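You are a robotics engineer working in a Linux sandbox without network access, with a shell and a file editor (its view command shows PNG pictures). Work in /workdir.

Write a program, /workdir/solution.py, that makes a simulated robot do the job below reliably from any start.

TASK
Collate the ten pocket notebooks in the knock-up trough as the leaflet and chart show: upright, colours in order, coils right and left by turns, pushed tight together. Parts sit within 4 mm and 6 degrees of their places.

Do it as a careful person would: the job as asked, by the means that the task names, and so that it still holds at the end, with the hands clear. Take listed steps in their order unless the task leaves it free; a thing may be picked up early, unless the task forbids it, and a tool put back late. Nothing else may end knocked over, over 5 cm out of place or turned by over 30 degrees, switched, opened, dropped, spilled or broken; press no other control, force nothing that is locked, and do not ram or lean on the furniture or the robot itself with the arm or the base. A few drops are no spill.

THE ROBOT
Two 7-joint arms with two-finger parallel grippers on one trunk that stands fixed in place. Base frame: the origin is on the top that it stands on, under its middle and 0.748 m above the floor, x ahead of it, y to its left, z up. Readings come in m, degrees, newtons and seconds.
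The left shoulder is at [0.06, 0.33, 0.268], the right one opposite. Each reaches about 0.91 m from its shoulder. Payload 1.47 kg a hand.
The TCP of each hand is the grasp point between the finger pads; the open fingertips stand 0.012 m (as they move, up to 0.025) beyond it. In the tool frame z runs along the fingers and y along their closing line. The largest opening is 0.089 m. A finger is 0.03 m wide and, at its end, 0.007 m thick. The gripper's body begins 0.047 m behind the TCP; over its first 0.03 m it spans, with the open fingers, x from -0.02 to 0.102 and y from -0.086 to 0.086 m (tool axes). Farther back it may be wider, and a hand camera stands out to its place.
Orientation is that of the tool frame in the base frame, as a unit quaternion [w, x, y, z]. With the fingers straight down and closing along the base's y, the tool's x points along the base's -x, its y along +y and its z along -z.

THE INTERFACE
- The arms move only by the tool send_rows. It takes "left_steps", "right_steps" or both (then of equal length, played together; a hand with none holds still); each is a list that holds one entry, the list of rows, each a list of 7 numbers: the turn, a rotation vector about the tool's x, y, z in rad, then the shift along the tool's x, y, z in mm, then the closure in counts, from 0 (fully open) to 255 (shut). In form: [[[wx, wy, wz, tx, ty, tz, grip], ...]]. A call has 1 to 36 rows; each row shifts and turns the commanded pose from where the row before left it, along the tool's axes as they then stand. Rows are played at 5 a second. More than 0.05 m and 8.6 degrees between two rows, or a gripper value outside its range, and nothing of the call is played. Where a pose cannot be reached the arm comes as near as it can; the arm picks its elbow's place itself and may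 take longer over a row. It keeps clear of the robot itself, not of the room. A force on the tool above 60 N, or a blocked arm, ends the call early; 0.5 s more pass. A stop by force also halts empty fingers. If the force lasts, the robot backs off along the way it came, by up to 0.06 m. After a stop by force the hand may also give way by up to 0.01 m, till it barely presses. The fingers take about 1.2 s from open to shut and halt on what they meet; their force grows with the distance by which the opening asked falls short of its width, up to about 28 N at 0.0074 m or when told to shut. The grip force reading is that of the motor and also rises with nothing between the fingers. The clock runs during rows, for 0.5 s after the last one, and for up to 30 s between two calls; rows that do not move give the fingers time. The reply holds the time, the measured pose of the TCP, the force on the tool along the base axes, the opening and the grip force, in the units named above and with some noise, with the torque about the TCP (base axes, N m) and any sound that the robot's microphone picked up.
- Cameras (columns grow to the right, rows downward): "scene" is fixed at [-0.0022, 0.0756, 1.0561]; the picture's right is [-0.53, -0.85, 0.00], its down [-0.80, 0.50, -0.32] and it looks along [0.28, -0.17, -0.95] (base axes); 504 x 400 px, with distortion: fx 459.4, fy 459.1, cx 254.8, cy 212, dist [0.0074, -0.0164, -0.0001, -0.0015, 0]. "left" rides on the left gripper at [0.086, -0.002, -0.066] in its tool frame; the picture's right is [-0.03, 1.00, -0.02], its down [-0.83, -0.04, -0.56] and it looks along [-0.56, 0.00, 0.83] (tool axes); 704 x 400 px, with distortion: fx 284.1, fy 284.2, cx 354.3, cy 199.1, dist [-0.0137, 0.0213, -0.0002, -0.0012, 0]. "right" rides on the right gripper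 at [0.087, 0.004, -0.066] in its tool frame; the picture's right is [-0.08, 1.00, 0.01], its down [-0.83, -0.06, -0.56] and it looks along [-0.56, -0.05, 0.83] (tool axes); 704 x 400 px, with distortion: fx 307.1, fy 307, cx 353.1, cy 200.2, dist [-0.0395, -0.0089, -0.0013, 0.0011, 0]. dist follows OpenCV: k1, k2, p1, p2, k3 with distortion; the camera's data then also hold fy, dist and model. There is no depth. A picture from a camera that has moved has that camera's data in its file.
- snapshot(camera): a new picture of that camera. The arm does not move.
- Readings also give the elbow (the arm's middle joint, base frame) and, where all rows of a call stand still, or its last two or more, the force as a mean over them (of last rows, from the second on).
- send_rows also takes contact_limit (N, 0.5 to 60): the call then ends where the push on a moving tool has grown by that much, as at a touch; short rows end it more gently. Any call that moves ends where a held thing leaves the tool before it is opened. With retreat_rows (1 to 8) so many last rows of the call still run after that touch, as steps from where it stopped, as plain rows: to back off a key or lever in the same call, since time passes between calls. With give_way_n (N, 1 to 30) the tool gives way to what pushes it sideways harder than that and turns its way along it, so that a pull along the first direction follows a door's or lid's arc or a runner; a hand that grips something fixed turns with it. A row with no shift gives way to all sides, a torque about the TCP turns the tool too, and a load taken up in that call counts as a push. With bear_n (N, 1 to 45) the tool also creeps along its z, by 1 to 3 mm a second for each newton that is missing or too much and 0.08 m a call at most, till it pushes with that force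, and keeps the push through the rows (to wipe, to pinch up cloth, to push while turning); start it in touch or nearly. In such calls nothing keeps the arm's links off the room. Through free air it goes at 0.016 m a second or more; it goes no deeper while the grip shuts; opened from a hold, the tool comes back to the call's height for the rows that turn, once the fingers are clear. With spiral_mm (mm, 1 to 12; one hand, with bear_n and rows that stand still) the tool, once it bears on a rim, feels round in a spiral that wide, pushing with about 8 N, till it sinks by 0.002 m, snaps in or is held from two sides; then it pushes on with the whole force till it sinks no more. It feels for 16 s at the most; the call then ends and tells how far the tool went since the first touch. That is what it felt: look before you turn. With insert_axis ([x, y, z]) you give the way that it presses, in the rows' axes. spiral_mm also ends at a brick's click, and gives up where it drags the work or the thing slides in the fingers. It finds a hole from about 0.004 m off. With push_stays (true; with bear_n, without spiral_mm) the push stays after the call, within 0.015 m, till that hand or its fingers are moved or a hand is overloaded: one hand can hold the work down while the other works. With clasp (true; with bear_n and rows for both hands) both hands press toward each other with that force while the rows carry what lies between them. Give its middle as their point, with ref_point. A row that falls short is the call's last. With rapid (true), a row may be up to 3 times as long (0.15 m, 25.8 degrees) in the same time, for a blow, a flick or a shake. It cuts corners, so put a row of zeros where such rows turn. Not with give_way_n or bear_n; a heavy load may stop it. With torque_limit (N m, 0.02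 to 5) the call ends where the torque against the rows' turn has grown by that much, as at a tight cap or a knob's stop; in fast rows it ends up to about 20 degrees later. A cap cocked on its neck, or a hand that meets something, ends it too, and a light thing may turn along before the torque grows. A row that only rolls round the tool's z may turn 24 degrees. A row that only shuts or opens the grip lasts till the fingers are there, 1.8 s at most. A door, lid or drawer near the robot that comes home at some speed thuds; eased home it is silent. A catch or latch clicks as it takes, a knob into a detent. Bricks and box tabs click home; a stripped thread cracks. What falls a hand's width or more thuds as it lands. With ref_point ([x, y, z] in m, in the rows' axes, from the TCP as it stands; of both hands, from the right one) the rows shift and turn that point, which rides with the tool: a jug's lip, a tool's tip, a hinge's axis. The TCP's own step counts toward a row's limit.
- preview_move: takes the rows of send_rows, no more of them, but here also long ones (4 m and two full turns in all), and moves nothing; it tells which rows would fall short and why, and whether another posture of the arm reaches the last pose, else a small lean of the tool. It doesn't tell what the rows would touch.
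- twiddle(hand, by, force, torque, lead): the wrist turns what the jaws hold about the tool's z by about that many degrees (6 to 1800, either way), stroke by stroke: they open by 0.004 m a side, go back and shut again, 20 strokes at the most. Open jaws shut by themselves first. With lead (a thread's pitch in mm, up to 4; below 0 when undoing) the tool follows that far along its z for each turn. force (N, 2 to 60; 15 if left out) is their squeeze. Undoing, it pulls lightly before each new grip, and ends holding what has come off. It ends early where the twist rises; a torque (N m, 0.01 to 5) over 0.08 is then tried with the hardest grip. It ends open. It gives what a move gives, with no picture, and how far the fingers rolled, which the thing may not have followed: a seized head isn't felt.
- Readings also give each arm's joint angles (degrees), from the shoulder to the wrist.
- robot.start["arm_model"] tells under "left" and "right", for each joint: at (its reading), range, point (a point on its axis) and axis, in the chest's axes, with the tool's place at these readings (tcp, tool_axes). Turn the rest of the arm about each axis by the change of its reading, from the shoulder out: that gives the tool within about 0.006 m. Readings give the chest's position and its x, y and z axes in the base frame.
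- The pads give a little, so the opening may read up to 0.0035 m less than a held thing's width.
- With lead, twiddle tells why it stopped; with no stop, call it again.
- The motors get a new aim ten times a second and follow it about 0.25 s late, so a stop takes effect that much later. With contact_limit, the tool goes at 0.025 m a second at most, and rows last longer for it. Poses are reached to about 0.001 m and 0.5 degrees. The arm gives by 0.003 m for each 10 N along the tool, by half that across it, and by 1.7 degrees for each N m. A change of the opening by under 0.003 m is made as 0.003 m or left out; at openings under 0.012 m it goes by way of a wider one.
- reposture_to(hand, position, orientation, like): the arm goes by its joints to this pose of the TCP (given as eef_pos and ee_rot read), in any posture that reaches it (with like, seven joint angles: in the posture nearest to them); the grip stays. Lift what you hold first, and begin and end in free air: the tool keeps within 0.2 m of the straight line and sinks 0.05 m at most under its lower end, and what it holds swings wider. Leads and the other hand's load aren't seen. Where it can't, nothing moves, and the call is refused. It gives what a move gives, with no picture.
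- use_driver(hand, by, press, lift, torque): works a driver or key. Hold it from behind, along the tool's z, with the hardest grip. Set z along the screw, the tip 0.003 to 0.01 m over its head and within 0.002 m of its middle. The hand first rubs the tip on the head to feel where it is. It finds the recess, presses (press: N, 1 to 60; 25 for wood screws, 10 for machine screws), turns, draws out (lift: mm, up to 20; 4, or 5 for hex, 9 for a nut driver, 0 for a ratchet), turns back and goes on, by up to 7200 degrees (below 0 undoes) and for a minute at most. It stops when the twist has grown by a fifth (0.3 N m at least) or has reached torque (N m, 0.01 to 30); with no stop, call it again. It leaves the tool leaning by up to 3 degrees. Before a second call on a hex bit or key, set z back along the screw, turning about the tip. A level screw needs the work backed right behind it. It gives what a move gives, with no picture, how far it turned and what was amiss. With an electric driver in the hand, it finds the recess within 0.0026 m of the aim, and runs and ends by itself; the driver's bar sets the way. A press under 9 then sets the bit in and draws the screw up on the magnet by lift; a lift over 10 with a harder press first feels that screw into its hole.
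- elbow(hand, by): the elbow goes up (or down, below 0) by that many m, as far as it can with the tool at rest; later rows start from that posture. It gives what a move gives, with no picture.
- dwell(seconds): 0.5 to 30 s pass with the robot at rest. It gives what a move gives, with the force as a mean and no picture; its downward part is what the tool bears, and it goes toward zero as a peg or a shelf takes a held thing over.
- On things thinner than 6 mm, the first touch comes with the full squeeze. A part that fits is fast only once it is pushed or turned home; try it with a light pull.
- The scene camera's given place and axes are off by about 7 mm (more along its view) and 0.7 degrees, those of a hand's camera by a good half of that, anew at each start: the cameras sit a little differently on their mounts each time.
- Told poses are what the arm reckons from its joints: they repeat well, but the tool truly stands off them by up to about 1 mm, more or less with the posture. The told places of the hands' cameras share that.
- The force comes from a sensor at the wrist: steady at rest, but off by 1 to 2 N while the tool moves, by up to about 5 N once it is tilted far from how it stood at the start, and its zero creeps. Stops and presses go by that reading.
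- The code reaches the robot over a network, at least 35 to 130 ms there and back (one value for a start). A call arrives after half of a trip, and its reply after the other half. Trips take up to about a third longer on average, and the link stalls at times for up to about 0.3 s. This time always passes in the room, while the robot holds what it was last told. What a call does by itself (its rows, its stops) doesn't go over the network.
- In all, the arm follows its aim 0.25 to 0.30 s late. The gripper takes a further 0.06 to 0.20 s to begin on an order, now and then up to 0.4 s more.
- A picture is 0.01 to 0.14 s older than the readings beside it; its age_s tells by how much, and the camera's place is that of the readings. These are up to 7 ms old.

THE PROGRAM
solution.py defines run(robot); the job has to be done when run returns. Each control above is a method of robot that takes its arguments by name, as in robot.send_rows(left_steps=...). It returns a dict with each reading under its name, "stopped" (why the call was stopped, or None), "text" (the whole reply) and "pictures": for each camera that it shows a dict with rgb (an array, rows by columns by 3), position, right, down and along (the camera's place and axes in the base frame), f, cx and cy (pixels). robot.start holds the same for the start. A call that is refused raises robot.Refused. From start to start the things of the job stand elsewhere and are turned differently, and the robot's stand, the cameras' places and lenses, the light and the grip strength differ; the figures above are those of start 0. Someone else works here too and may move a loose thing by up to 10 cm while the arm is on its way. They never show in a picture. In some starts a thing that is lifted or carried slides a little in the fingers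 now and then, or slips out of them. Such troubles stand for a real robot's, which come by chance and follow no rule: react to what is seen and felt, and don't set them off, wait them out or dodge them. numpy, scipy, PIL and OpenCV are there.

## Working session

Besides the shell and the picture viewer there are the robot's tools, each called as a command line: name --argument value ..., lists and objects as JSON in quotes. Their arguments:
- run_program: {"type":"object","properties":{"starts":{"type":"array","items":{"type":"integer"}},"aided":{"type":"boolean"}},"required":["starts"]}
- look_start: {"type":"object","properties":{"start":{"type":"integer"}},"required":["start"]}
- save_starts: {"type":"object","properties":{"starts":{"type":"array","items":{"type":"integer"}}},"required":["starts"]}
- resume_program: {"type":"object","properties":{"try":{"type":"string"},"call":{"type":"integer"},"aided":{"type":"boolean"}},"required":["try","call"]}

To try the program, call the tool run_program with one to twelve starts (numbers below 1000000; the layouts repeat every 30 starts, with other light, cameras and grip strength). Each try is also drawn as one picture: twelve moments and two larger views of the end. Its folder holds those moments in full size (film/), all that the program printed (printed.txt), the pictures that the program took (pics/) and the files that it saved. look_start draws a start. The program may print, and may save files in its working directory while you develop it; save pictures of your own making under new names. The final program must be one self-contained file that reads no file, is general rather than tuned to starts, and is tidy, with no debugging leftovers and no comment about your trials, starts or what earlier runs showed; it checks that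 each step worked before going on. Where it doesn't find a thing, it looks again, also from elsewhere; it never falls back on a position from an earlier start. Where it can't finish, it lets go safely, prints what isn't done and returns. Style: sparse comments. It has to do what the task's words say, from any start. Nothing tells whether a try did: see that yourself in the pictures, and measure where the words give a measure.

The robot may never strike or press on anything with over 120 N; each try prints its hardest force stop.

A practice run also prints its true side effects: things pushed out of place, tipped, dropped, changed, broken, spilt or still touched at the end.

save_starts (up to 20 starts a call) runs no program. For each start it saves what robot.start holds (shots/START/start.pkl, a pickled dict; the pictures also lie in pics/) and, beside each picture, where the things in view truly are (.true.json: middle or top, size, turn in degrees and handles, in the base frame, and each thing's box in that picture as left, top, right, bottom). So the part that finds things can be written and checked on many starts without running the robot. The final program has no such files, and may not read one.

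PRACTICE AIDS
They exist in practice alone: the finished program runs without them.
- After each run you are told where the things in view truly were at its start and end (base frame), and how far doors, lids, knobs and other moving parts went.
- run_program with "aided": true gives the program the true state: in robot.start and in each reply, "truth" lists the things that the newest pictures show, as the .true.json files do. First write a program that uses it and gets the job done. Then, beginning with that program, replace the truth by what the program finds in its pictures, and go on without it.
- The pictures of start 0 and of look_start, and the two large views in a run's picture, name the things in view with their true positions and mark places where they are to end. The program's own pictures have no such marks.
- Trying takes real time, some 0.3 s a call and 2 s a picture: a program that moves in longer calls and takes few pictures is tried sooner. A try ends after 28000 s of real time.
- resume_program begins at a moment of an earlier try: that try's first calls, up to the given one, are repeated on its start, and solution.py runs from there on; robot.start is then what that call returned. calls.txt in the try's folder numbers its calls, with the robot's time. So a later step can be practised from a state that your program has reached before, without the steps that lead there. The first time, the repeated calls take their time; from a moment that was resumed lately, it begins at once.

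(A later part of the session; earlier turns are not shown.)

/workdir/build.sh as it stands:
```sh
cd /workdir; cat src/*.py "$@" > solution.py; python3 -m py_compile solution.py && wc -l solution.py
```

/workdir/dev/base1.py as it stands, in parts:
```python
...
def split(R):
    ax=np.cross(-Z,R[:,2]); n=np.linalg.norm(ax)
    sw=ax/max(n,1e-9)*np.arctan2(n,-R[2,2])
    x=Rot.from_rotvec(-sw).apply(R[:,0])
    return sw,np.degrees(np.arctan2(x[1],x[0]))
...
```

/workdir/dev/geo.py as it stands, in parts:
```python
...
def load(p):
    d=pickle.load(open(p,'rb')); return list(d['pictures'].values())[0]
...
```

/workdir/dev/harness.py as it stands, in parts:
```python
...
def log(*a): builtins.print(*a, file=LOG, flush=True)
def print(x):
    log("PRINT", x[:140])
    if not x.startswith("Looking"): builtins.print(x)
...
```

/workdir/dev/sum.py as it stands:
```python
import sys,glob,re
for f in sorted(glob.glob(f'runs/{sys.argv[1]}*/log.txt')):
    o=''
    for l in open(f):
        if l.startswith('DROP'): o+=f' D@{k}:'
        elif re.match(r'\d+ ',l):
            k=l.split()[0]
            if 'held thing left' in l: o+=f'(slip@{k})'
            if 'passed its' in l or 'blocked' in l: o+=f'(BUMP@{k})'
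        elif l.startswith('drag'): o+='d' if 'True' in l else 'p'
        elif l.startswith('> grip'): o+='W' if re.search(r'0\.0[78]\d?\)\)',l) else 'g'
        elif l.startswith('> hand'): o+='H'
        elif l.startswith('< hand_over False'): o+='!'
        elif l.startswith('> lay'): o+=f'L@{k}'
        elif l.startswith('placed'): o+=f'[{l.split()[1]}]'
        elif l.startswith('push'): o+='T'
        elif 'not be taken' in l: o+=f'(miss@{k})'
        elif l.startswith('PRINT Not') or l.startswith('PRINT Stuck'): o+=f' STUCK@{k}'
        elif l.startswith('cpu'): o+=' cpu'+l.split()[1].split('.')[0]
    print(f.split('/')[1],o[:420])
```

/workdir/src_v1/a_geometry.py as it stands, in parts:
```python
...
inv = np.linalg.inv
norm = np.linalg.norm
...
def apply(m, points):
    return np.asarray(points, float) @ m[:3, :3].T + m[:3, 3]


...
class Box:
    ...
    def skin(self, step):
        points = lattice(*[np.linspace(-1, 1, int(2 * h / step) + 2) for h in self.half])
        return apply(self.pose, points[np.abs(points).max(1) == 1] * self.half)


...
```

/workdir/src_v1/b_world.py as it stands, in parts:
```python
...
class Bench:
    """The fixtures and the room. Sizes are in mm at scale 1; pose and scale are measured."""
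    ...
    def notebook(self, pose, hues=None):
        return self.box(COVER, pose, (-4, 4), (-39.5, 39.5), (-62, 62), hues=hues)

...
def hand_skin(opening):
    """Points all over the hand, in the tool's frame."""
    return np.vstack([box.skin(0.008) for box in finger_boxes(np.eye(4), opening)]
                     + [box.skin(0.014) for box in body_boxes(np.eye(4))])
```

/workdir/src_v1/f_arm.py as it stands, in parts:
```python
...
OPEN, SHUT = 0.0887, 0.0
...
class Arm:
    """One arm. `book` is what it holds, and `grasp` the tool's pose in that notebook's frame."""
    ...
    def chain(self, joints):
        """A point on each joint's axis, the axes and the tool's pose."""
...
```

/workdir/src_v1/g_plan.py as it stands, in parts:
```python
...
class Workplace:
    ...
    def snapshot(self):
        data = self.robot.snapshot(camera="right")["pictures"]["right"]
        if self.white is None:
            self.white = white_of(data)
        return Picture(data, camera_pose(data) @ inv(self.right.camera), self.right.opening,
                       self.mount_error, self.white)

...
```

View /tmp/all_132.png

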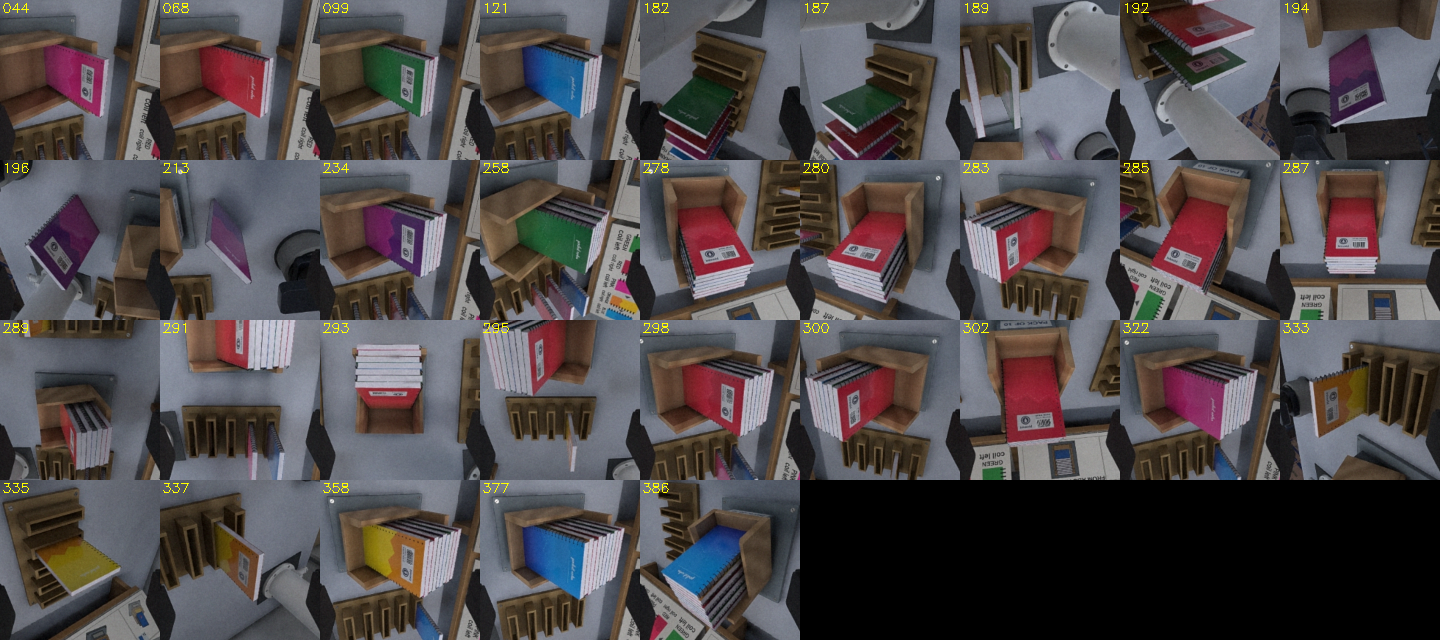

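View /tmp/all_136.png

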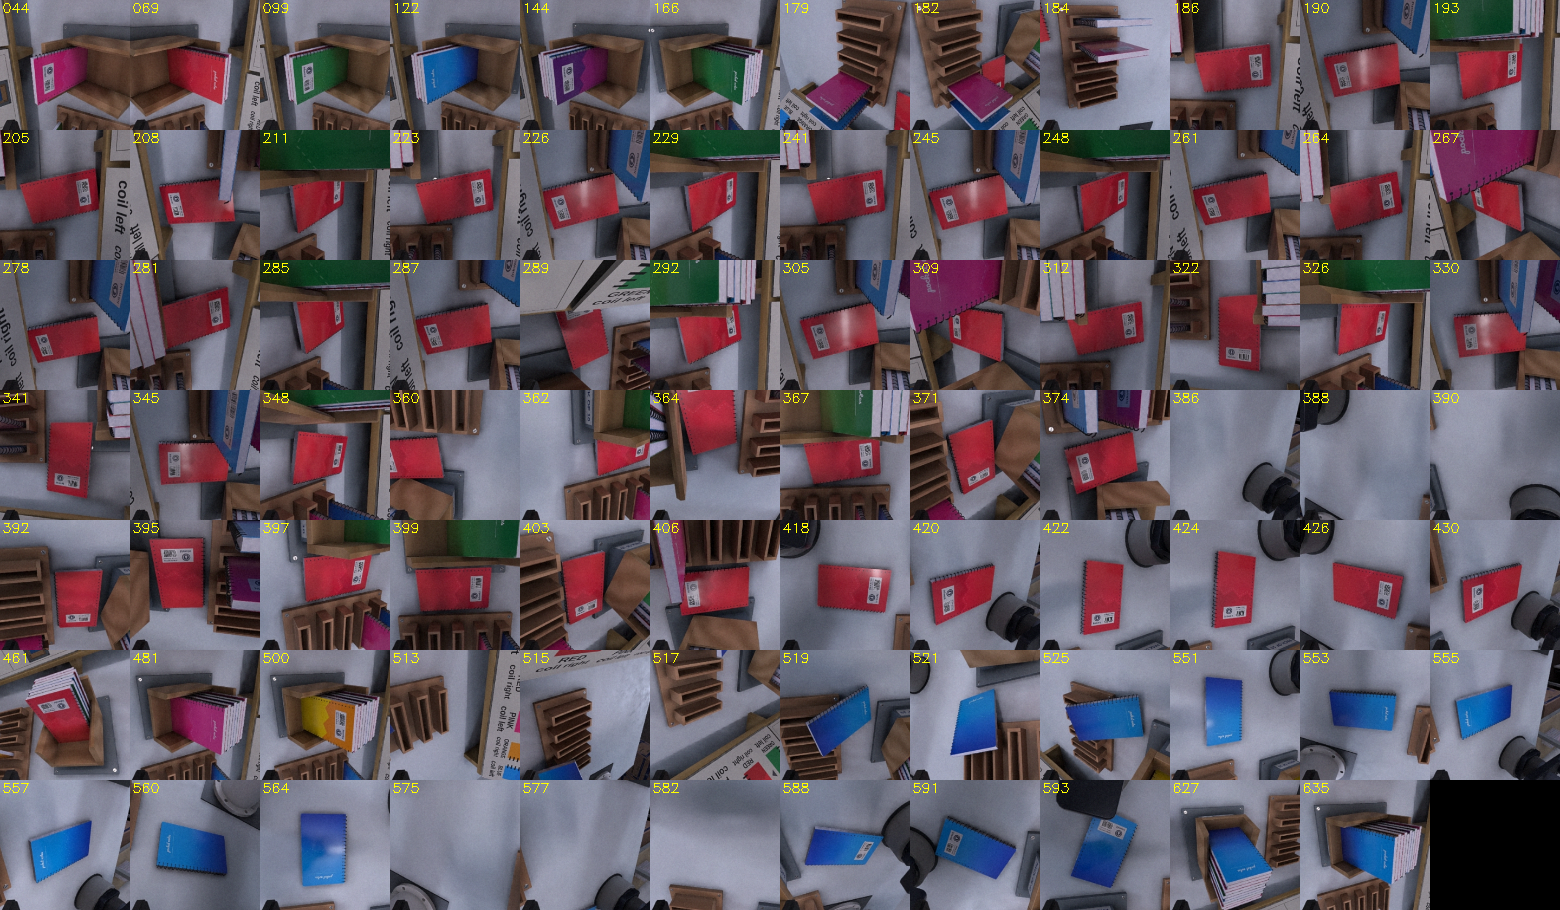

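```bash
cd /workdir && cp solution.py /workdir/final_v1.py && cp -r src src_v1 && sh build.sh dev/harness.py && cat dev/t8.py
```

```text
1456 solution.py
from lib import *
ims=[]
for a in sys.argv[1:]:
    run,n=a.split(':'); n=int(n); n=n if n>=0 else len(glob.glob(f'runs/{run}/s[0-9]*.pkl'))+n; p=snap(run,n); B=p.bench
    p.rgb=255*(p.rgb/255)**0.7
    im=draw(p,[B.pages(P) for P,h,s in p.d['books'] if not s],sc=2); ims.append(im[100:700,400:1000])
mont(ims,3,'v/a.png')
```

run_program --starts '[132]' --aided true

```text
start 132: the program ran to its end; ended at 1087 s after 663 calls; force stops 0; side effects: none; picture: runs/029_start132/film.png
truly, at the start (base frame, m): pocket notebook middle [0.296, 0.076, 0.069], turned -96.0 degrees; pocket notebook middle [0.335, 0.072, 0.069], turned -96.0 degrees; pocket notebook middle [0.375, 0.068, 0.069], turned -96.0 degrees; pocket notebook middle [0.217, 0.084, 0.069], turned -96.0 degrees; pocket notebook middle [0.217, -0.318, 0.069], turned -96.0 degrees; pocket notebook middle [0.257, -0.322, 0.069], turned -96.0 degrees; pocket notebook middle [0.296, -0.326, 0.069], turned -96.0 degrees; pocket notebook middle [0.256, 0.08, 0.069], turned -96.0 degrees; pocket notebook middle [0.336, -0.33, 0.069], turned -96.0 degrees; leaflet middle [0.564, 0.045, 0.216], turned -96.0 degrees; collating chart middle [0.523, -0.373, 0.202], turned -96.0 degrees
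truly, at the end (base frame, m): pocket notebook middle [0.324, -0.129, 0.081], turned 84.0 degrees; pocket notebook middle [0.317, -0.126, 0.084], turned -96.0 degrees; pocket notebook middle [0.309, -0.125, 0.086], turned 84.0 degrees; pocket notebook middle [0.302, -0.126, 0.089], turned -96.0 degrees; pocket notebook middle [0.295, -0.124, 0.092], turned 84.0 degrees; pocket notebook middle [0.287, -0.124, 0.095], turned -96.0 degrees; pocket notebook middle [0.279, -0.125, 0.097], turned 84.0 degrees; pocket notebook middle [0.272, -0.123, 0.1], turned -96.0 degrees; pocket notebook middle [0.265, -0.123, 0.103], turned 84.0 degrees; pocket notebook middle [0.257, -0.121, 0.106], turned -96.0 degrees
```

```bash
cd /workdir && python3 dev/sum.py 029; grep -n -E '^(>|<|PRINT)' runs/029_start132/log.txt | cut -c1-190 | head -90
```

```text
029_start132 g(slip@23)g(slip@41)g[0]g[1]TgHgHg[2]g[3]gHgHgHgHgHgHgHg!L@417WH(slip@460)gHgHg[4]g[5]g[6]g[7]g[8]g[9]T cpu111
17:> pick 16  
20:> grip 19 right (np.float64(0.0), np.float64(0.008))
25:PRINT Looking again: a notebook slipped out of the fingers
26:> locate 23  
37:< LOC [ -2. 199.  60.] n [ 1. -0. -0.] head [0. 0. 1.] err (array([-1.4, -0.8,  1. ]), 0, 1)
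38:> pick 31  
42:> grip 35 right (np.float64(0.0), np.float64(0.008))
48:> insert 40 right 
50:PRINT Looking again: a notebook slipped out of the fingers
51:> locate 41  
70:< LOC [63. 74. 47.] n [ 0.1 -0.9 -0.3] head [ 0.  -0.3  1. ] err (array([-1. , -0.5, -0.2]), 18, 18)
71:> pick 56  
74:> grip 59 right (np.float64(1.0), np.float64(0.008))
80:> insert 64 right 
88:> locate 72  
94:< LOC [47.  2. 72.] n [-0.9 -0.   0.3] head [ 0.3 -0.   0.9] err (array([1.1, 2. , 0.9]), 20, 20)
96:> pick 75  
102:> grip 81 left (np.float64(0.0), np.float64(0.008))
108:> insert 86 left 
116:> locate 94  
130:< LOC [36.  1. 77.] n [ 0.9 -0.  -0.4] head [0.4 0.  0.9] err (array([ 0.6, -0.3,  1.9]), 26, 26)
131:< insert True cpu 9
133:> push_tight 104  
139:> pick 109  
142:> grip 112 right (np.float64(0.0), np.float64(0.008))
148:> insert 117 right 
179:< insert False cpu 0
180:> hand_over 148 right 
184:> grip 153 left (np.float64(3.3), np.float64(0.008))
190:> insert 158 left 
192:< insert False cpu 0
193:> hand_over 159 left 
197:> grip 164 right (np.float64(0.0), np.float64(0.008))
203:> insert 169 right 
215:> locate 181  
221:< LOC [32.  2. 79.] n [-0.9  0.   0.3] head [0.3 0.  0.9] err (array([ 0.6, -0.6,  2.5]), 21, 20)
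223:> pick 184  
226:> grip 187 right (np.float64(0.0), np.float64(0.008))
232:> insert 192 right 
240:> locate 200  
246:< LOC [24. -0. 81.] n [ 0.9 -0.  -0.4] head [0.4 0.  0.9] err (array([ 0.9, -0.6,  2.2]), 21, 21)
248:> pick 203  
255:> grip 210 right (np.float64(1.7), np.float64(0.008))
261:> insert 215 right 
293:< insert False cpu 0
294:> hand_over 247 right 
298:> grip 253 left (np.float64(3.0), np.float64(0.008))
304:> insert 258 left 
306:< insert False cpu 0
307:> hand_over 259 left 
311:> grip 264 right (np.float64(0.3), np.float64(0.008))
317:> insert 269 right 
349:< insert False cpu 0
350:> hand_over 301 right 
354:> grip 306 left (np.float64(3.0), np.float64(0.008))
360:> insert 311 left 
362:< insert False cpu 0
363:> hand_over 312 left 
367:> grip 317 right (np.float64(0.3), np.float64(0.008))
373:> insert 322 right 
405:< insert False cpu 0
406:> hand_over 354 right 
410:> grip 359 left (np.float64(3.0), np.float64(0.008))
416:> insert 364 left 
418:< insert False cpu 0
419:> hand_over 365 left 
423:> grip 370 right (np.float64(0.3), np.float64(0.008))
429:> insert 375 right 
461:< insert False cpu 0
462:> hand_over 407 right 
466:> grip 412 left (np.float64(3.0), np.float64(0.008))
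472:< hand_over False cpu 1
473:> lay_down 417 right 
480:> locate 424  
512:< LOC [  17. -320.   -3.] n [-0.   0.1 -1. ] head [ 0.6 -0.8 -0.1] err (array([-1.6, -0.3, -0.3]), 93, 94)
513:> pick 452  
515:> grip 454 right (np.float64(5.3), np.float64(0.078))
521:> insert 459 right 
522:< insert False cpu 0
523:> hand_over 459 right 
525:PRINT Looking again: a notebook slipped out of the fingers
526:> locate 460  
550:< LOC [ -4. -12. 109.] n [ 0.4  0.  -0.9] head [-0.1  1.  -0. ] err (array([0.8, 0. , 0.4]), 92, 92)
551:> pick 479  
554:> grip 482 right (np.float64(1.0), np.float64(0.008))
560:> insert 487 right 
561:< insert False cpu 0
562:> hand_over 487 right 
584:> grip 521 left (np.float64(3.0), np.float64(0.008))
590:< hand_over True cpu 13
```

```bash
cd /workdir && awk '$1>=103 && $1<=150' runs/029_start132/log.txt | sed -E 's/\] \[[^]]*\] F/] F/' | cut -c1-130
```

```text
103 repost r 191.0 [-50.  -3. 194.] F [0.2, 0.0, 0.1] o 0.0889 
104 snap 20
105 send_r r 196.1 [-50.  -3. 194.] F [0.1, -0.1, 0.0] o 0.0 
106 repost r 198.7 [ 25.  -1. 172.] F [0.1, 0.0, 0.1] o 0.0 
108 send_r r 204.9 [16. -0. 89.] F [0.2, 0.0, 0.2] o 0.0 hand): the force on the tool changed by as much as
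109 send_r r 207.1 [ 25.  -0. 173.] F [0.0, 0.0, -0.1] o 0.0 
110 send_r r 208.4 [ 25.  -0. 173.] F [0.0, -0.1, -0.1] o 0.0227 
111 repost r 210.4 [ 78. 200. 185.] F [0.0, -0.1, -0.1] o 0.0227 
113 send_r r 211.2 [ 78. 199. 171.] F [0.4, 0.2, 0.4] o 0.0227 
114 send_r r 213.7 [ 77. 200. 125.] F [0.2, 0.0, 0.0] o 0.0227 
115 send_r r 214.9 [ 77. 200. 125.] F [0.0, -0.1, 0.2] o 0.0079 
116 send_r r 217.5 [ 78. 200. 171.] F [0.0, 0.1, -0.5] o 0.0079 
117 send_r r 218.7 [ 78. 200. 272.] F [0.2, 0.1, -0.5] o 0.0079 
118 repost r 222.7 [ 64.  -0. 289.] F [0.1, 0.1, -0.5] o 0.0079 
120 send_r r 223.7 [ 50.   0. 217.] F [0.0, 0.0, -0.3] o 0.0079 
121 send_r r 225.9 [ 43.   1. 188.] F [0.1, 0.0, -0.6] o 0.0079 and): the force on the tool changed by as much as 
122 send_r r 226.7 [ 43.   0. 187.] F [0.1, 0.0, -0.4] o 0.0079 
123 send_r r 227.7 [ 44.  -4. 194.] F [0.5, 1.4, 1.1] o 0.0079 
124 send_r r 228.8 [ 45.  -4. 193.] F [0.4, 0.7, -0.1] o 0.0079 and): the force on the tool changed by as much as 
125 send_r r 229.6 [ 44.  -4. 193.] F [1.4, 1.8, 2.5] o 0.0079 
126 send_r r 230.6 [ 45.  -2. 196.] F [0.1, 0.0, -0.5] o 0.0079 
127 send_r r 231.9 [ 44.  -1. 188.] F [0.2, 0.5, -0.2] o 0.0079 and): the force on the tool changed by as much as 
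128 send_r r 232.8 [ 43.  -2. 187.] F [0.3, 1.1, -0.1] o 0.0079 
129 send_r r 233.9 [ 45.   2. 193.] F [0.1, -0.1, -0.5] o 0.0079 
130 send_r r 235.1 [ 44.   2. 187.] F [0.1, 0.0, -0.4] o 0.0079 and): the force on the tool changed by as much as 
131 send_r r 235.9 [ 43.   2. 186.] F [0.2, 0.0, -0.6] o 0.0079 
132 send_r r 237.0 [ 44.   6. 192.] F [0.1, -0.1, -0.5] o 0.0079 
133 send_r r 237.9 [ 45.   6. 192.] F [0.1, 0.1, -0.6] o 0.0079 and): the force on the tool changed by as much as 
134 send_r r 238.7 [ 44.   6. 190.] F [0.0, 0.1, -0.5] o 0.0079 
135 send_r r 239.8 [ 46.   9. 197.] F [0.1, -0.1, -0.5] o 0.0079 
136 send_r r 240.8 [ 45.   9. 194.] F [0.2, -0.1, 0.3] o 0.0079 and): the force on the tool changed by as much as 
137 send_r r 241.6 [ 45.  10. 194.] F [0.9, -1.0, 2.6] o 0.0079 
138 send_r r 242.6 [ 45.   8. 197.] F [0.2, 0.1, -0.4] o 0.0079 
139 send_r r 243.8 [ 45.   8. 193.] F [0.1, 0.1, -0.5] o 0.0079 and): the force on the tool changed by as much as 
140 send_r r 244.6 [ 44.   8. 192.] F [0.1, 0.0, -0.4] o 0.0079 
141 send_r r 245.7 [ 46.  10. 199.] F [0.0, -0.1, -0.5] o 0.0079 
142 send_r r 246.9 [ 44.   9. 192.] F [0.1, -0.1, -0.6] o 0.0079 and): the force on the tool changed by as much as 
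143 send_r r 247.7 [ 44.   9. 191.] F [0.0, 0.1, -0.4] o 0.0079 
144 send_r r 248.8 [ 45.  15. 196.] F [0.3, 0.0, -0.5] o 0.0079 
145 send_r r 249.8 [ 45.  15. 195.] F [0.2, -0.2, 0.4] o 0.0079 and): the force on the tool changed by as much as 
146 send_r r 250.7 [ 45.  14. 195.] F [0.6, -0.3, 3.0] o 0.0079 
147 send_r r 251.7 [ 45.  12. 198.] F [0.0, 0.1, -0.5] o 0.0079 
148 send_r r 252.9 [ 65.   0. 289.] F [-0.1, 0.1, -0.6] o 0.0079 
149 repost r 260.0 [-154.  -25.  273.] F [0.0, -0.2, -0.3] o 0.0079 
```

```bash
cd /workdir && f(){ awk -v a=$1 -v b=$2 '$1+0>=a && $1+0<=b' runs/029_start132/log.txt | sed -E 's/\] \[[^]]*\] F/] F/; s/ send_r//; s/o 0.0079//; s/h?and\): the force.*/STOP/' | cut -c1-90; echo; }; f 64 69; f 170 178; f 193 197; f 210 246; f 271 286
```

```text
64 r 108.7 [ 92.  56. 268.] F [0.1, 0.0, -0.4]  
65 repost r 111.5 [ 80. -28. 283.] F [0.0, 0.2, -0.6]  
67 r 112.5 [ 64. -27. 212.] F [-0.4, -0.2, -0.4]  
68 r 116.6 [ 49. -26. 138.] F [0.2, 0.2, 0.4]  STOP
69 r 117.8 [ 53. -27. 137.] F [-0.3, 0.1, -0.4]  

170 repost l 292.9 [ 39. 262. 754.] F [-1.3, -1.0, -1.3] o 0.0238 
171 repost r 298.7 [ 65.  -0. 289.] F [0.0, -0.2, -0.5]  
173 r 299.8 [ 49.   0. 218.] F [0.1, 0.0, -0.4]  
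174 r 301.9 [ 44.   1. 190.] F [0.0, 0.6, -1.1]  STOP
175 r 302.8 [ 43.   1. 190.] F [0.9, 2.3, 0.8]  
176 r 303.8 [ 45.   3. 194.] F [0.0, 0.1, -0.4]  
177 r 306.7 [ 35.   4. 147.] F [0.1, -0.2, 0.5]  STOP
178 r 307.9 [ 38.   4. 147.] F [-0.5, -0.2, -0.6]  

193 repost r 334.1 [ 57.   0. 292.] F [0.0, 0.1, -0.7]  
195 r 336.0 [ 42.   0. 220.] F [0.1, -0.2, -0.5]  
196 r 340.0 [ 27.  -1. 147.] F [0.0, -0.4, 0.2]  STOP
197 r 341.2 [ 31.  -2. 146.] F [-0.5, 0.2, -0.5]  

211 r 364.1 [ -81. -171.  172.] F [0.1, 0.0, -0.1] o 0.023 
212 r 366.5 [ -81. -193.  133.] F [0.0, 0.0, -0.2] o 0.023 
213 r 367.8 [ -80. -193.  133.] F [0.3, -0.1, -0.1]  
214 r 370.3 [ -81. -193.  177.] F [0.1, -0.1, -0.7]  
215 r 371.9 [ -81. -194.  280.] F [-0.2, -0.1, -0.7]  
216 repost r 375.1 [ 52.  -7. 401.] F [-0.1, 0.0, -0.5]  
217 repost r 376.3 [ 51.  -7. 302.] F [0.1, -0.1, -0.6]  
219 r 377.3 [ 36.  -7. 229.] F [0.0, -0.2, -0.4]  
220 r 379.3 [ 32.  -6. 204.] F [0.1, 1.0, 0.4]  STOP
221 r 380.1 [ 32.  -7. 204.] F [1.2, 1.3, 3.0]  
222 r 381.2 [ 30.  -3. 208.] F [0.0, -0.2, -0.4]  
223 r 382.4 [ 31.  -3. 203.] F [0.1, 0.5, 0.1]  STOP
224 r 383.2 [ 30.  -3. 204.] F [1.2, 2.1, 2.4]  
225 r 384.2 [ 31.   1. 207.] F [-0.1, -0.1, -0.3]  
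226 r 385.4 [ 30.   1. 201.] F [0.0, 0.3, 0.0]  STOP
227 r 386.2 [ 31.   1. 201.] F [0.4, 0.5, 2.3]  
228 r 387.2 [ 30.   4. 205.] F [-0.1, 0.0, -0.5]  
229 r 388.5 [ 29.   5. 200.] F [0.2, 0.7, 1.1]  STOP
230 r 389.3 [ 30.   5. 200.] F [0.5, 1.4, 2.6]  
231 r 390.3 [ 30.   8. 204.] F [-0.1, -0.1, -0.5]  
232 r 391.6 [ 29.   9. 198.] F [0.2, 0.8, 0.2]  STOP
233 r 392.4 [ 30.   9. 197.] F [0.3, 1.0, 2.3]  
234 r 393.4 [ 29.  13. 201.] F [-0.1, -0.2, -0.5]  
235 r 394.6 [ 28.  12. 196.] F [-0.1, -0.2, -0.3]  STOP
236 r 395.4 [ 29.  13. 196.] F [0.4, 0.7, 1.5]  
237 r 396.4 [ 30.  17. 200.] F [-0.2, 0.0, -0.5]  
238 r 397.7 [ 28.  17. 193.] F [0.2, -0.1, -0.3]  STOP
239 r 398.5 [ 28.  18. 193.] F [0.8, 0.7, 2.4]  
240 r 399.8 [ 29.  20. 197.] F [0.1, -0.2, -0.2]  
241 r 401.0 [ 28.  21. 191.] F [0.2, 0.5, 0.1]  STOP
242 r 401.8 [ 28.  21. 191.] F [0.6, 2.4, 2.8]  
243 r 402.8 [ 28.  24. 195.] F [-0.1, 0.0, -0.4]  
244 r 404.1 [ 27.  25. 188.] F [0.1, 0.5, 0.0]  STOP
245 r 404.9 [ 27.  25. 188.] F [0.1, 0.8, 2.3]  
246 r 405.9 [ 27.  28. 191.] F [-0.3, -0.2, -0.4]  

271 repost r 453.1 [ 50.  -3. 293.] F [-0.2, 0.0, -0.4]  
273 r 454.2 [ 34.  -4. 223.] F [-0.1, -0.1, -0.5]  
274 r 456.0 [ 30.  -3. 202.] F [0.2, 0.7, 0.0]  STOP
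275 r 456.8 [ 30.  -4. 202.] F [0.7, 2.2, 2.3]  
276 r 457.9 [ 31.   0. 205.] F [-0.1, 0.1, -0.5]  
277 r 459.1 [ 30.   1. 199.] F [0.0, 0.8, 0.1]  STOP
278 r 459.9 [ 30.   1. 200.] F [0.8, 1.6, 2.6]  
279 r 460.9 [ 31.   4. 202.] F [0.0, -0.2, -0.4]  
280 r 462.1 [ 30.   4. 198.] F [-0.1, 0.1, -0.2]  STOP
281 r 462.9 [ 30.   4. 198.] F [0.8, 1.1, 2.0]  
282 r 463.9 [ 30.   8. 201.] F [0.1, 0.1, -0.5]  
283 r 465.2 [ 29.   8. 196.] F [0.0, 0.6, 0.0]  STOP
284 r 466.0 [ 29.   9. 196.] F [0.3, 0.9, 2.0]  
285 r 467.0 [ 29.  12. 200.] F [-0.2, 0.0, -0.4]  
286 r 468.3 [ 28.  13. 193.] F [0.0, 0.6, -0.1]  STOP
```

```bash
cd /workdir && cat > dev/lowers.py <<'EOF'
import glob,re,sys,collections
tot=collections.Counter()
for f in sorted(sum((glob.glob(f'runs/{r}*/log.txt') for r in sys.argv[1:]),[])):
    out=[];cur=None
    for l in open(f):
        if l.startswith('> insert'): cur=[]; out.append(cur)
        elif l.startswith('>'): cur=None
        elif cur is not None and 'force on the tool' in l: cur.append(l)
    n=[len(c) for c in out if c]; tot.update(n)
    if n and max(n)>1: print(f.split('/')[1],n)
print(tot)
EOF
python3 dev/lowers.py 01 02 | tail -50
```

```text
014_start14 [1, 1, 1, 1, 1, 1, 1, 1, 1, 2]
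018_start13 [2, 1]
020_start1 [2, 1, 1, 1, 1]
020_start7 [2, 4]
025_start15 [1, 1, 4, 1, 1, 1, 1, 1, 1, 1]
025_start18 [1, 1, 1, 1, 1, 9, 9, 1, 1, 1, 3]
025_start19 [1, 1, 1, 1, 1, 1, 1, 1, 7, 1, 1]
025_start20 [1, 1, 1, 1, 1, 3]
026_start60 [1, 1, 2, 1, 1, 1, 1, 1, 1, 1]
026_start74 [1, 1, 1, 3, 1, 1, 1, 1, 1, 1]
029_start132 [1, 1, 9, 2, 1, 9, 9, 9, 9, 1, 1, 1, 1, 1, 1]
Counter({1: 286, 9: 7, 2: 6, 3: 3, 4: 2, 7: 1})
```

```bash
cd /workdir && awk '$1+0>=203 && $1+0<=219' runs/029_start132/log.txt | cut -c1-170; grep -n -A12 '> pick' runs/026_start72/log.txt | awk -F'[-: ]' '$2+0>=146 && $2+0<=156' | cut -c1-190
cat > solution.py <<'EOF'
def run(robot):
    for cam in ("right", "scene"):
        r = robot.snapshot(camera=cam)
    print(r["right_eef_pos"], r["right_ee_rot"], r["right_wrist_torque"], r["right_grasp_force"])
    for t in r["truth"]:
        if t["name"] == "pocket notebook" and t["centre"][2] > 0.13:
            print({k: v for k, v in t.items() if k != "name"})
EOF
```

```text
203 snap 22
204 repost r 352.8 [ 65.  -2. 754.] [ 37.   0.  -2.  24.   0. 115.  -0.] F [-0.1, -0.3, -0.1] o 0.0886 
205 send_r l 353.7 [ 39. 261. 754.] [ 32.  -0.   3.  26.  -0. 115.   0.] F [-1.2, -1.1, -1.1] o 0.0238 
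206 send_r l 355.3 [ 39. 261. 754.] [ 32.  -0.   3.  26.  -0. 115.   0.] F [-1.3, -1.0, -1.0] o 0.0144 
207 send_r l 357.4 [ 39. 261. 754.] [ 32.  -0.   3.  26.   0. 115.   0.] F [-1.4, -1.1, -1.0] o 0.0223 
208 send_r r 359.6 [ 65.  -2. 754.] [ 37.   0.  -2.  25.   0. 115.  -0.] F [-0.1, -0.2, 0.0] o 0.023 
209 repost r 363.2 [ -81. -166.  185.] [ 94. -62. -32. 160. -30. 109.  -2.] F [-0.1, -0.1, -0.1] o 0.023 
211 send_r r 364.1 [ -81. -171.  172.] [ 92. -63. -33. 163. -31. 108.  -1.] F [0.1, 0.0, -0.1] o 0.023 
212 send_r r 366.5 [ -81. -193.  133.] [ 87. -67. -38. 170. -38. 106.  -3.] F [0.0, 0.0, -0.2] o 0.023 
213 send_r r 367.8 [ -80. -193.  133.] [ 87. -67. -38. 170. -38. 106.  -3.] F [0.3, -0.1, -0.1] o 0.0079 
214 send_r r 370.3 [ -81. -193.  177.] [ 89. -69. -31. 164. -32. 112.  -4.] F [0.1, -0.1, -0.7] o 0.0079 
215 send_r r 371.9 [ -81. -194.  280.] [104. -70. -28. 146. -24. 130.   5.] F [-0.2, -0.1, -0.7] o 0.0079 
216 repost r 375.1 [ 52.  -7. 401.] [ 12. -32.   0. 122.  32.  91. 111.] F [-0.1, 0.0, -0.5] o 0.0079 
217 repost r 376.3 [ 51.  -7. 302.] [ 14. -34.  -0. 139.  33.  77. 105.] F [0.1, -0.1, -0.6] o 0.0079 
219 send_r r 377.3 [ 36.  -7. 229.] [ 15. -34.   2. 151.  36.  67. 100.] F [0.0, -0.2, -0.4] o 0.0079 
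186-146 send_r r 267.3 [ 65.  -3. 755.] [ 40.  -1.  -5.  26.   0. 114.   0.] F [0.0, 0.6, 0.9] o 0.0228 
187-147 repost r 270.9 [ -81. -167.  186.] [ 93. -62. -32. 160. -30. 109.  -2.] F [0.5, -0.1, 0.7] o 0.0228 
189-149 send_r r 271.8 [ -81. -170.  171.] [ 92. -62. -33. 163. -31. 107.  -2.] F [0.5, -0.7, 0.5] o 0.0228 
190-150 send_r r 274.2 [ -81. -192.  132.] [ 87. -67. -37. 170. -37. 105.  -3.] F [0.9, -0.4, 0.5] o 0.0228 
191-151 send_r r 275.6 [ -81. -193.  132.] [ 87. -67. -37. 170. -37. 105.  -3.] F [0.4, -0.6, 0.1] o 0.008 
192-152 send_r r 278.2 [ -81. -193.  178.] [ 88. -68. -31. 164. -32. 112.  -4.] F [0.5, -0.8, -0.3] o 0.008 
193-153 send_r r 280.0 [ -81. -193.  281.] [104. -70. -28. 146. -24. 130.   6.] F [0.5, -0.4, -0.5] o 0.008 
```

resume_program --try "029_start132" --call 215 --aided true

```text
start 132: the program crashed; ended at 372 s after 2 calls; force stops 0; side effects: ten purple is still touched; picture: runs/030_start132/film.png
truly, at the start (base frame, m): pocket notebook middle [0.296, 0.076, 0.069], turned -96.0 degrees; pocket notebook middle [0.335, 0.072, 0.069], turned -96.0 degrees; pocket notebook middle [0.375, 0.068, 0.069], turned -96.0 degrees; pocket notebook middle [0.217, 0.084, 0.069], turned -96.0 degrees; pocket notebook middle [0.217, -0.318, 0.069], turned -96.0 degrees; pocket notebook middle [0.257, -0.322, 0.069], turned -96.0 degrees; pocket notebook middle [0.296, -0.326, 0.069], turned -96.0 degrees; pocket notebook middle [0.256, 0.08, 0.069], turned -96.0 degrees; pocket notebook middle [0.336, -0.33, 0.069], turned -96.0 degrees; leaflet middle [0.564, 0.045, 0.216], turned -96.0 degrees; collating chart middle [0.523, -0.373, 0.202], turned -96.0 degrees
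truly, at the end (base frame, m): pocket notebook middle [0.324, -0.129, 0.081], turned 84.0 degrees; pocket notebook middle [0.317, -0.126, 0.084], turned -96.0 degrees; pocket notebook middle [0.31, -0.125, 0.086], turned 84.0 degrees; pocket notebook middle [0.301, -0.126, 0.089], turned -96.0 degrees; pocket notebook middle [0.178, -0.315, 0.217], turned -95.0 degrees; pocket notebook middle [0.217, -0.318, 0.069], turned -96.0 degrees; pocket notebook middle [0.257, -0.322, 0.069], turned -96.0 degrees; pocket notebook middle [0.296, -0.326, 0.069], turned -96.0 degrees; pocket notebook middle [0.256, 0.08, 0.069], turned -96.0 degrees; pocket notebook middle [0.336, -0.33, 0.069], turned -96.0 degrees; collating chart middle [0.523, -0.373, 0.202], turned -96.0 degrees
Traceback (most recent call last):
  File "solution.py", line 4, in run
    print(r["right_eef_pos"], r["right_ee_rot"], r["right_wrist_torque"], r["right_grasp_force"])
          ~^^^^^^^^^^^^^^^^^
KeyError: 'right_eef_pos'
```

resume_program --try "029_start132" --call 217 --aided true

```text
start 132: the program crashed; ended at 376 s after 2 calls; force stops 0; side effects: ten purple is still touched; picture: runs/031_start132/film.png
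truly, at the start (base frame, m): pocket notebook middle [0.296, 0.076, 0.069], turned -96.0 degrees; pocket notebook middle [0.335, 0.072, 0.069], turned -96.0 degrees; pocket notebook middle [0.375, 0.068, 0.069], turned -96.0 degrees; pocket notebook middle [0.217, 0.084, 0.069], turned -96.0 degrees; pocket notebook middle [0.217, -0.318, 0.069], turned -96.0 degrees; pocket notebook middle [0.257, -0.322, 0.069], turned -96.0 degrees; pocket notebook middle [0.296, -0.326, 0.069], turned -96.0 degrees; pocket notebook middle [0.256, 0.08, 0.069], turned -96.0 degrees; pocket notebook middle [0.336, -0.33, 0.069], turned -96.0 degrees; leaflet middle [0.564, 0.045, 0.216], turned -96.0 degrees; collating chart middle [0.523, -0.373, 0.202], turned -96.0 degrees
truly, at the end (base frame, m): pocket notebook middle [0.324, -0.129, 0.081], turned 84.0 degrees; pocket notebook middle [0.317, -0.126, 0.084], turned -96.0 degrees; pocket notebook middle [0.31, -0.125, 0.086], turned 84.0 degrees; pocket notebook middle [0.301, -0.126, 0.089], turned -96.0 degrees; pocket notebook middle [0.312, -0.147, 0.238], turned 89.0 degrees; pocket notebook middle [0.217, -0.318, 0.069], turned -96.0 degrees; pocket notebook middle [0.257, -0.322, 0.069], turned -96.0 degrees; pocket notebook middle [0.296, -0.326, 0.069], turned -96.0 degrees; pocket notebook middle [0.256, 0.08, 0.069], turned -96.0 degrees; pocket notebook middle [0.336, -0.33, 0.069], turned -96.0 degrees; leaflet middle [0.564, 0.045, 0.216], turned -96.0 degrees; collating chart middle [0.523, -0.373, 0.202], turned -96.0 degrees
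Traceback (most recent call last):
  File "solution.py", line 4, in run
    print(r["right_eef_pos"], r["right_ee_rot"], r["right_wrist_torque"], r["right_grasp_force"])
          ~^^^^^^^^^^^^^^^^^
KeyError: 'right_eef_pos'
```

```bash
cd /workdir && sh build.sh dev/harness.py >/dev/null; cat dev/lib.py | head -40; cat > dev/t20.py <<'EOF'
from lib import *
import pickle
class R: pass
r=R(); r.start=pickle.load(open('runs/029_start132/start.pkl','rb'))
d=pickle.load(open('runs/029_start132/k215.pkl','rb'))
arm=Arm(r,'right'); B=Bench(*d['bench']); g=d['held'][0][1]
a=d['joints'][0]; b=np.array([12,-32,0,122,32,91,111.])
for q in np.linspace(a,b,16):
    pts,ax,T=arm.chain(q); P=T@inv(g); sk=B.notebook(P).skin(.009); hs=apply(T,hand_skin(.008))
    print(q.round(), (P[:3,3]*1000).round(),'head',P[:3,2].round(2),'to shoulder',(norm(sk-pts[0],axis=1).min()*1000).round(),'axis',(norm((sk-pts[0])[:,:2],axis=1).min()*1000).round(),'hand',(norm(hs-pts[0],axis=1).min()*1000).round(),'j2ax',ax[1].round(2))
EOF
python3 dev/t20.py; python3 - <<'EOF'
import cv2,glob,numpy as np
ims=[]
for r in ('030','031'):
    a=cv2.imread(sorted(glob.glob(f'/workdir/runs/{r}_start132/pics/*_right.png'))[-1]); b=cv2.imread(sorted(glob.glob(f'/workdir/runs/{r}_start132/pics/*_scene.png'))[-1])
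    ims.append(np.hstack([a,cv2.resize(b,(int(b.shape[1]*400/b.shape[0]),400))]))
cv2.imwrite('/tmp/a.png',np.vstack(ims))
EOF
```

```text
import sys,pickle,glob,re,os
os.environ['OMP_NUM_THREADS']=os.environ['OPENBLAS_NUM_THREADS']='1'
sys.path.insert(0,'/workdir'); from mont import mont
for f in sorted(glob.glob('/workdir/src/*.py')): exec(compile(open(f).read(),f,'exec'))
np.set_printoptions(suppress=True,precision=1,linewidth=200)
def tool_of(d,h):
    q=d[h+'_ee_rot']; return frame(d[h+'_eef_pos'],Rotation.from_quat([*q[1:],q[0]]).as_matrix())
def loadpic(f,E=np.eye(4),opening=0.0887):
    d=pickle.load(open(f,'rb')); h=list(d['pictures'])[0]
    st=pickle.load(open('/workdir/shots/%s/start.pkl'%re.search(r'start(\d+)',f)[1],'rb'))
    tool=camera_pose(d['pictures'][h])@inv(camera_pose(st['pictures'][h]))@tool_of(st,h)
    w=white_of(pickle.load(open(os.path.dirname(f)+f'/{h}0.pkl','rb'))['pictures'][h])
    p=Picture(d['pictures'][h],tool,opening,E,w); p.truth=d.get('truth'); p.tool=tool; return p
def draw(p,boxes,occl=None,sc=2,col=(0,255,0),im=None):
    if im is None:
        im=cv2.resize(np.clip(p.rgb[...,::-1]*(0.6+0.4*p.free[...,None]),0,255).astype(np.uint8),None,fx=sc,fy=sc,interpolation=cv2.INTER_CUBIC)
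    for b in boxes:
        pts=apply(b.pose,b.edges(0.003)[0]*b.half); pts=pts[p.sees(pts,occl or boxes)]
        for q in (p.project(pts)+.5)*sc-.5: cv2.circle(im,tuple(np.round(q).astype(int)),0 if sc<2 else 1,col,-1)
    return im
RUNS=['007_start%d'%i for i in (0,1,2,3,4,5,6,7,8,9,10,14)]+['006_start12','006_start25','005_start13','005_start11']
def snap(run,n,E=None):
    d=pickle.load(open(f'/workdir/runs/{run}/s{n}.pkl','rb'))
    p=Picture(d['data'],camera_pose(d['data'])@inv(d['camera']),d['opening'],d['E'] if E is None else E,white_of(d['data']) if d['white'] is None else d['white']); p.d=d
    p.bench=d['bench'] and Bench(*d['bench']); p.truth=[t for t in d['truth'] or [] if t['name']=='pocket notebook']; return p
log=lambda *a:None
[104. -70. -28. 146. -24. 130.   5.] [ 178. -316.  220.] head [-0. -0.  1.] to shoulder 112.0 axis 112.0 hand 87.0 j2ax [-1.  -0.2  0. ]
[ 98. -68. -26. 144. -21. 128.  12.] [ 169. -308.  228.] head [-0. -0.  1.] to shoulder 93.0 axis 92.0 hand 92.0 j2ax [-1.  -0.1  0. ]
[ 92. -65. -24. 143. -17. 125.  19.] [ 161. -299.  237.] head [-0.1 -0.   1. ] to shoulder 76.0 axis 74.0 hand 84.0 j2ax [-1. -0.  0.]
[ 86. -63. -22. 141. -13. 123.  26.] [ 156. -287.  246.] head [-0.1 -0.   1. ] to shoulder 65.0 axis 61.0 hand 83.0 j2ax [-1.   0.1  0. ]
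[ 80. -60. -20. 140.  -9. 120.  33.] [ 153. -274.  254.] head [-0.1 -0.   1. ] to shoulder 66.0 axis 61.0 hand 91.0 j2ax [-1.   0.2  0. ]
[ 74. -57. -19. 138.  -6. 117.  41.] [ 152. -259.  263.] head [-0.2  0.   1. ] to shoulder 75.0 axis 70.0 hand 101.0 j2ax [-1.   0.3  0. ]
[ 68. -55. -17. 136.  -2. 115.  48.] [ 154. -244.  271.] head [-0.2  0.   1. ] to shoulder 93.0 axis 89.0 hand 116.0 j2ax [-0.9  0.4  0. ]
[ 61. -52. -15. 135.   2. 112.  55.] [ 160. -227.  280.] head [-0.2  0.1  1. ] to shoulder 115.0 axis 114.0 hand 136.0 j2ax [-0.9  0.5  0. ]
[ 55. -50. -13. 133.   6. 109.  62.] [ 168. -211.  288.] head [-0.1  0.1  1. ] to shoulder 141.0 axis 140.0 hand 159.0 j2ax [-0.8  0.6  0. ]
[ 49. -47. -11. 132.   9. 107.  69.] [ 179. -195.  296.] head [-0.1  0.1  1. ] to shoulder 167.0 axis 166.0 hand 185.0 j2ax [-0.8  0.7  0. ]
[ 43. -45.  -9. 130.  13. 104.  76.] [ 194. -179.  303.] head [-0.1  0.1  1. ] to shoulder 194.0 axis 192.0 hand 204.0 j2ax [-0.7  0.7  0. ]
[ 37. -42.  -7. 128.  17. 102.  83.] [ 212. -165.  311.] head [-0.   0.1  1. ] to shoulder 216.0 axis 215.0 hand 224.0 j2ax [-0.6  0.8  0. ]
[ 30. -40.  -6. 127.  21.  99.  90.] [ 234. -152.  319.] head [0.  0.1 1. ] to shoulder 231.0 axis 231.0 hand 247.0 j2ax [-0.5  0.9  0. ]
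[ 24. -37.  -4. 125.  24.  96.  97.] [ 258. -142.  326.] head [0.1 0.1 1. ] to shoulder 247.0 axis 247.0 hand 262.0 j2ax [-0.4  0.9  0. ]
[ 18. -35.  -2. 124.  28.  94. 104.] [ 286. -134.  334.] head [0.1 0.1 1. ] to shoulder 266.0 axis 266.0 hand 266.0 j2ax [-0.3  0.9  0. ]
[ 12. -32.   0. 122.  32.  91. 111.] [ 316. -130.  342.] head [ 0.2 -0.   1. ] to shoulder 287.0 axis 286.0 hand 273.0 j2ax [-0.2  1.   0. ]
```

View /tmp/a.png

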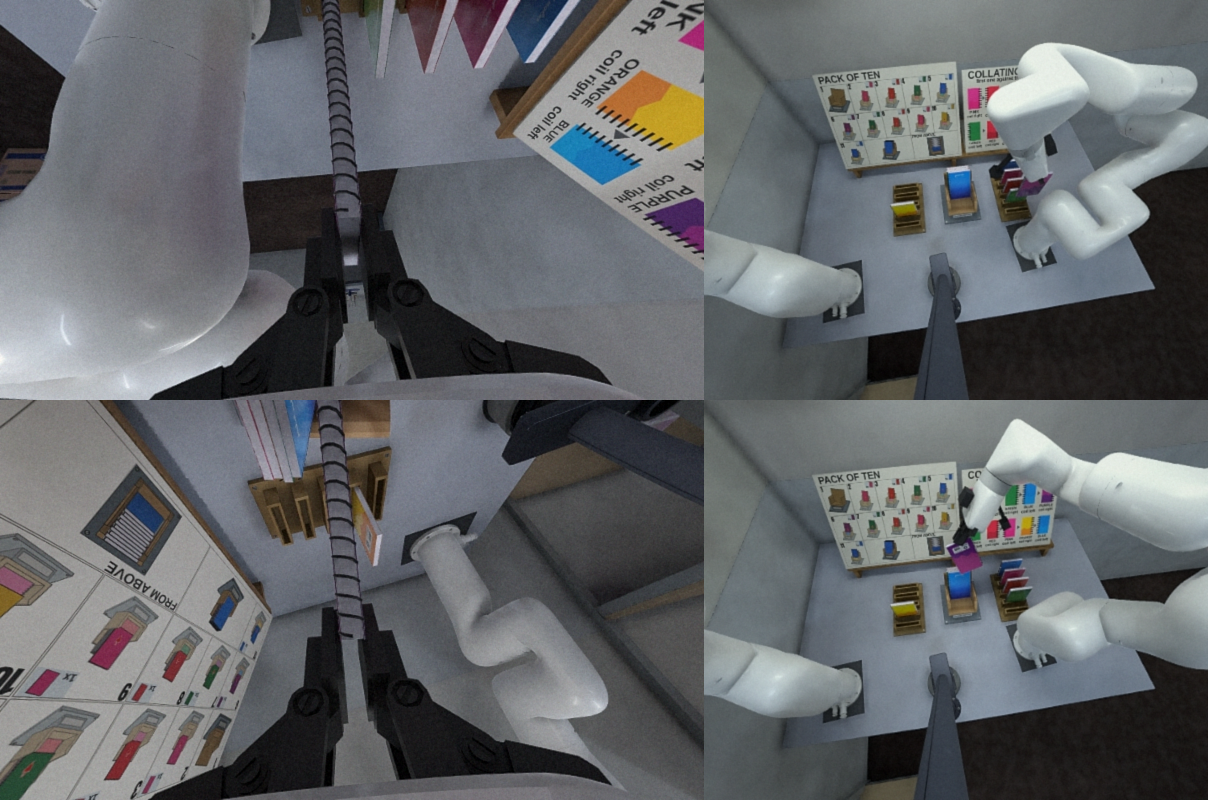

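```bash
cd /workdir && cat > solution.py <<'EOF'
import pickle
def run(robot):
    s = robot.start
    print(s["stopped"], s["right_eef_pos"], s["right_joint angles"], s["right_ft_force"])
    pickle.dump((dict(s), [robot.snapshot(camera=c)["pictures"][c] for c in ("right", "scene", "left")]), open("p.pkl", "wb"))
EOF
```

```text
(no output)
```

resume_program --try "028_start132" --call 150 --aided true

```text
start 132: the program ran to its end; ended at 256 s after 3 calls; force stops 0; side effects: none; picture: runs/032_start132/film.png
truly, at the start (base frame, m): pocket notebook middle [0.296, 0.076, 0.069], turned -96.0 degrees; pocket notebook middle [0.335, 0.072, 0.069], turned -96.0 degrees; pocket notebook middle [0.375, 0.068, 0.069], turned -96.0 degrees; pocket notebook middle [0.217, 0.084, 0.069], turned -96.0 degrees; pocket notebook middle [0.217, -0.318, 0.069], turned -96.0 degrees; pocket notebook middle [0.257, -0.322, 0.069], turned -96.0 degrees; pocket notebook middle [0.296, -0.326, 0.069], turned -96.0 degrees; pocket notebook middle [0.256, 0.08, 0.069], turned -96.0 degrees; pocket notebook middle [0.336, -0.33, 0.069], turned -96.0 degrees; leaflet middle [0.564, 0.045, 0.216], turned -96.0 degrees; collating chart middle [0.523, -0.373, 0.202], turned -96.0 degrees
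truly, at the end (base frame, m): pocket notebook middle [0.324, -0.129, 0.081], turned 84.0 degrees; pocket notebook middle [0.317, -0.126, 0.084], turned -96.0 degrees; pocket notebook middle [0.309, -0.127, 0.087], turned 84.0 degrees; pocket notebook middle [0.301, -0.125, 0.089], turned -96.0 degrees; pocket notebook middle [0.138, -0.097, 0.059], turned -60.0 degrees; pocket notebook middle [0.217, -0.318, 0.069], turned -96.0 degrees; pocket notebook middle [0.257, -0.322, 0.069], turned -96.0 degrees; pocket notebook middle [0.296, -0.326, 0.069], turned -96.0 degrees; pocket notebook middle [0.256, 0.08, 0.069], turned -96.0 degrees; pocket notebook middle [0.336, -0.33, 0.069], turned -96.0 degrees; collating chart middle [0.523, -0.373, 0.202], turned -96.0 degrees
stopped (right hand): the arm was blocked (arm near the robot's body); the commanded pose is now the measured one [0.1173, -0.2371, 0.274] [84.3, -49.5, -1.7, 148.5, -10.3, 112.3, -100.6] [1.6, 2.6, -0.8]
```

```bash
cd /workdir && sh build.sh dev/harness.py >/dev/null; cat > dev/t21.py <<'EOF'
from lib import *
import json
class R: pass
r=R(); r.start=pickle.load(open('runs/029_start132/start.pkl','rb'))
A={s:Arm(r,s) for s in ('left','right')}
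s,pics=pickle.load(open('runs/032_start132/p.pkl','rb'))
q=np.array(s['right_joint angles']); pts,ax,T=A['right'].chain(q)
hs=apply(T,hand_skin(OPEN))-pts[0]; i=norm(hs,axis=1).argmin(); print('hand-shoulder',norm(hs[i])*1000,hs[i]*1000,'along j2',hs[i]@ax[1]*1000, s['right_opening'])
np.set_printoptions(precision=3); print(A['left'].chain(np.zeros(7))[:2])
ims=[]
for d in pics:
    im=np.asarray(d['rgb'])[...,::-1].copy(); ims.append(im)
cv2.imwrite('/tmp/a.png',np.hstack([cv2.resize(i,None,fx=1.3,fy=1.3) for i in ims[:2]]))
EOF
python3 dev/t21.py
```

```text
hand-shoulder 65.56947797607671 [45.  42.2 22.3] along j2 -40.58909582829325 0.0889
(array([[ 0.06 ,  0.33 ,  0.268],
       [ 0.06 ,  0.33 ,  0.268],
       [ 0.06 ,  0.33 ,  0.561],
       [ 0.113,  0.33 ,  0.561],
       [ 0.035,  0.33 ,  0.904],
       [ 0.035,  0.33 ,  0.904],
       [-0.041,  0.33 ,  1.001]]), array([[ 0.,  0., -1.],
       [ 0.,  1.,  0.],
       [-0., -0., -1.],
       [ 0.,  1.,  0.],
       [-0.,  0., -1.],
       [ 0.,  1.,  0.],
       [-0.,  0., -1.]]))
```

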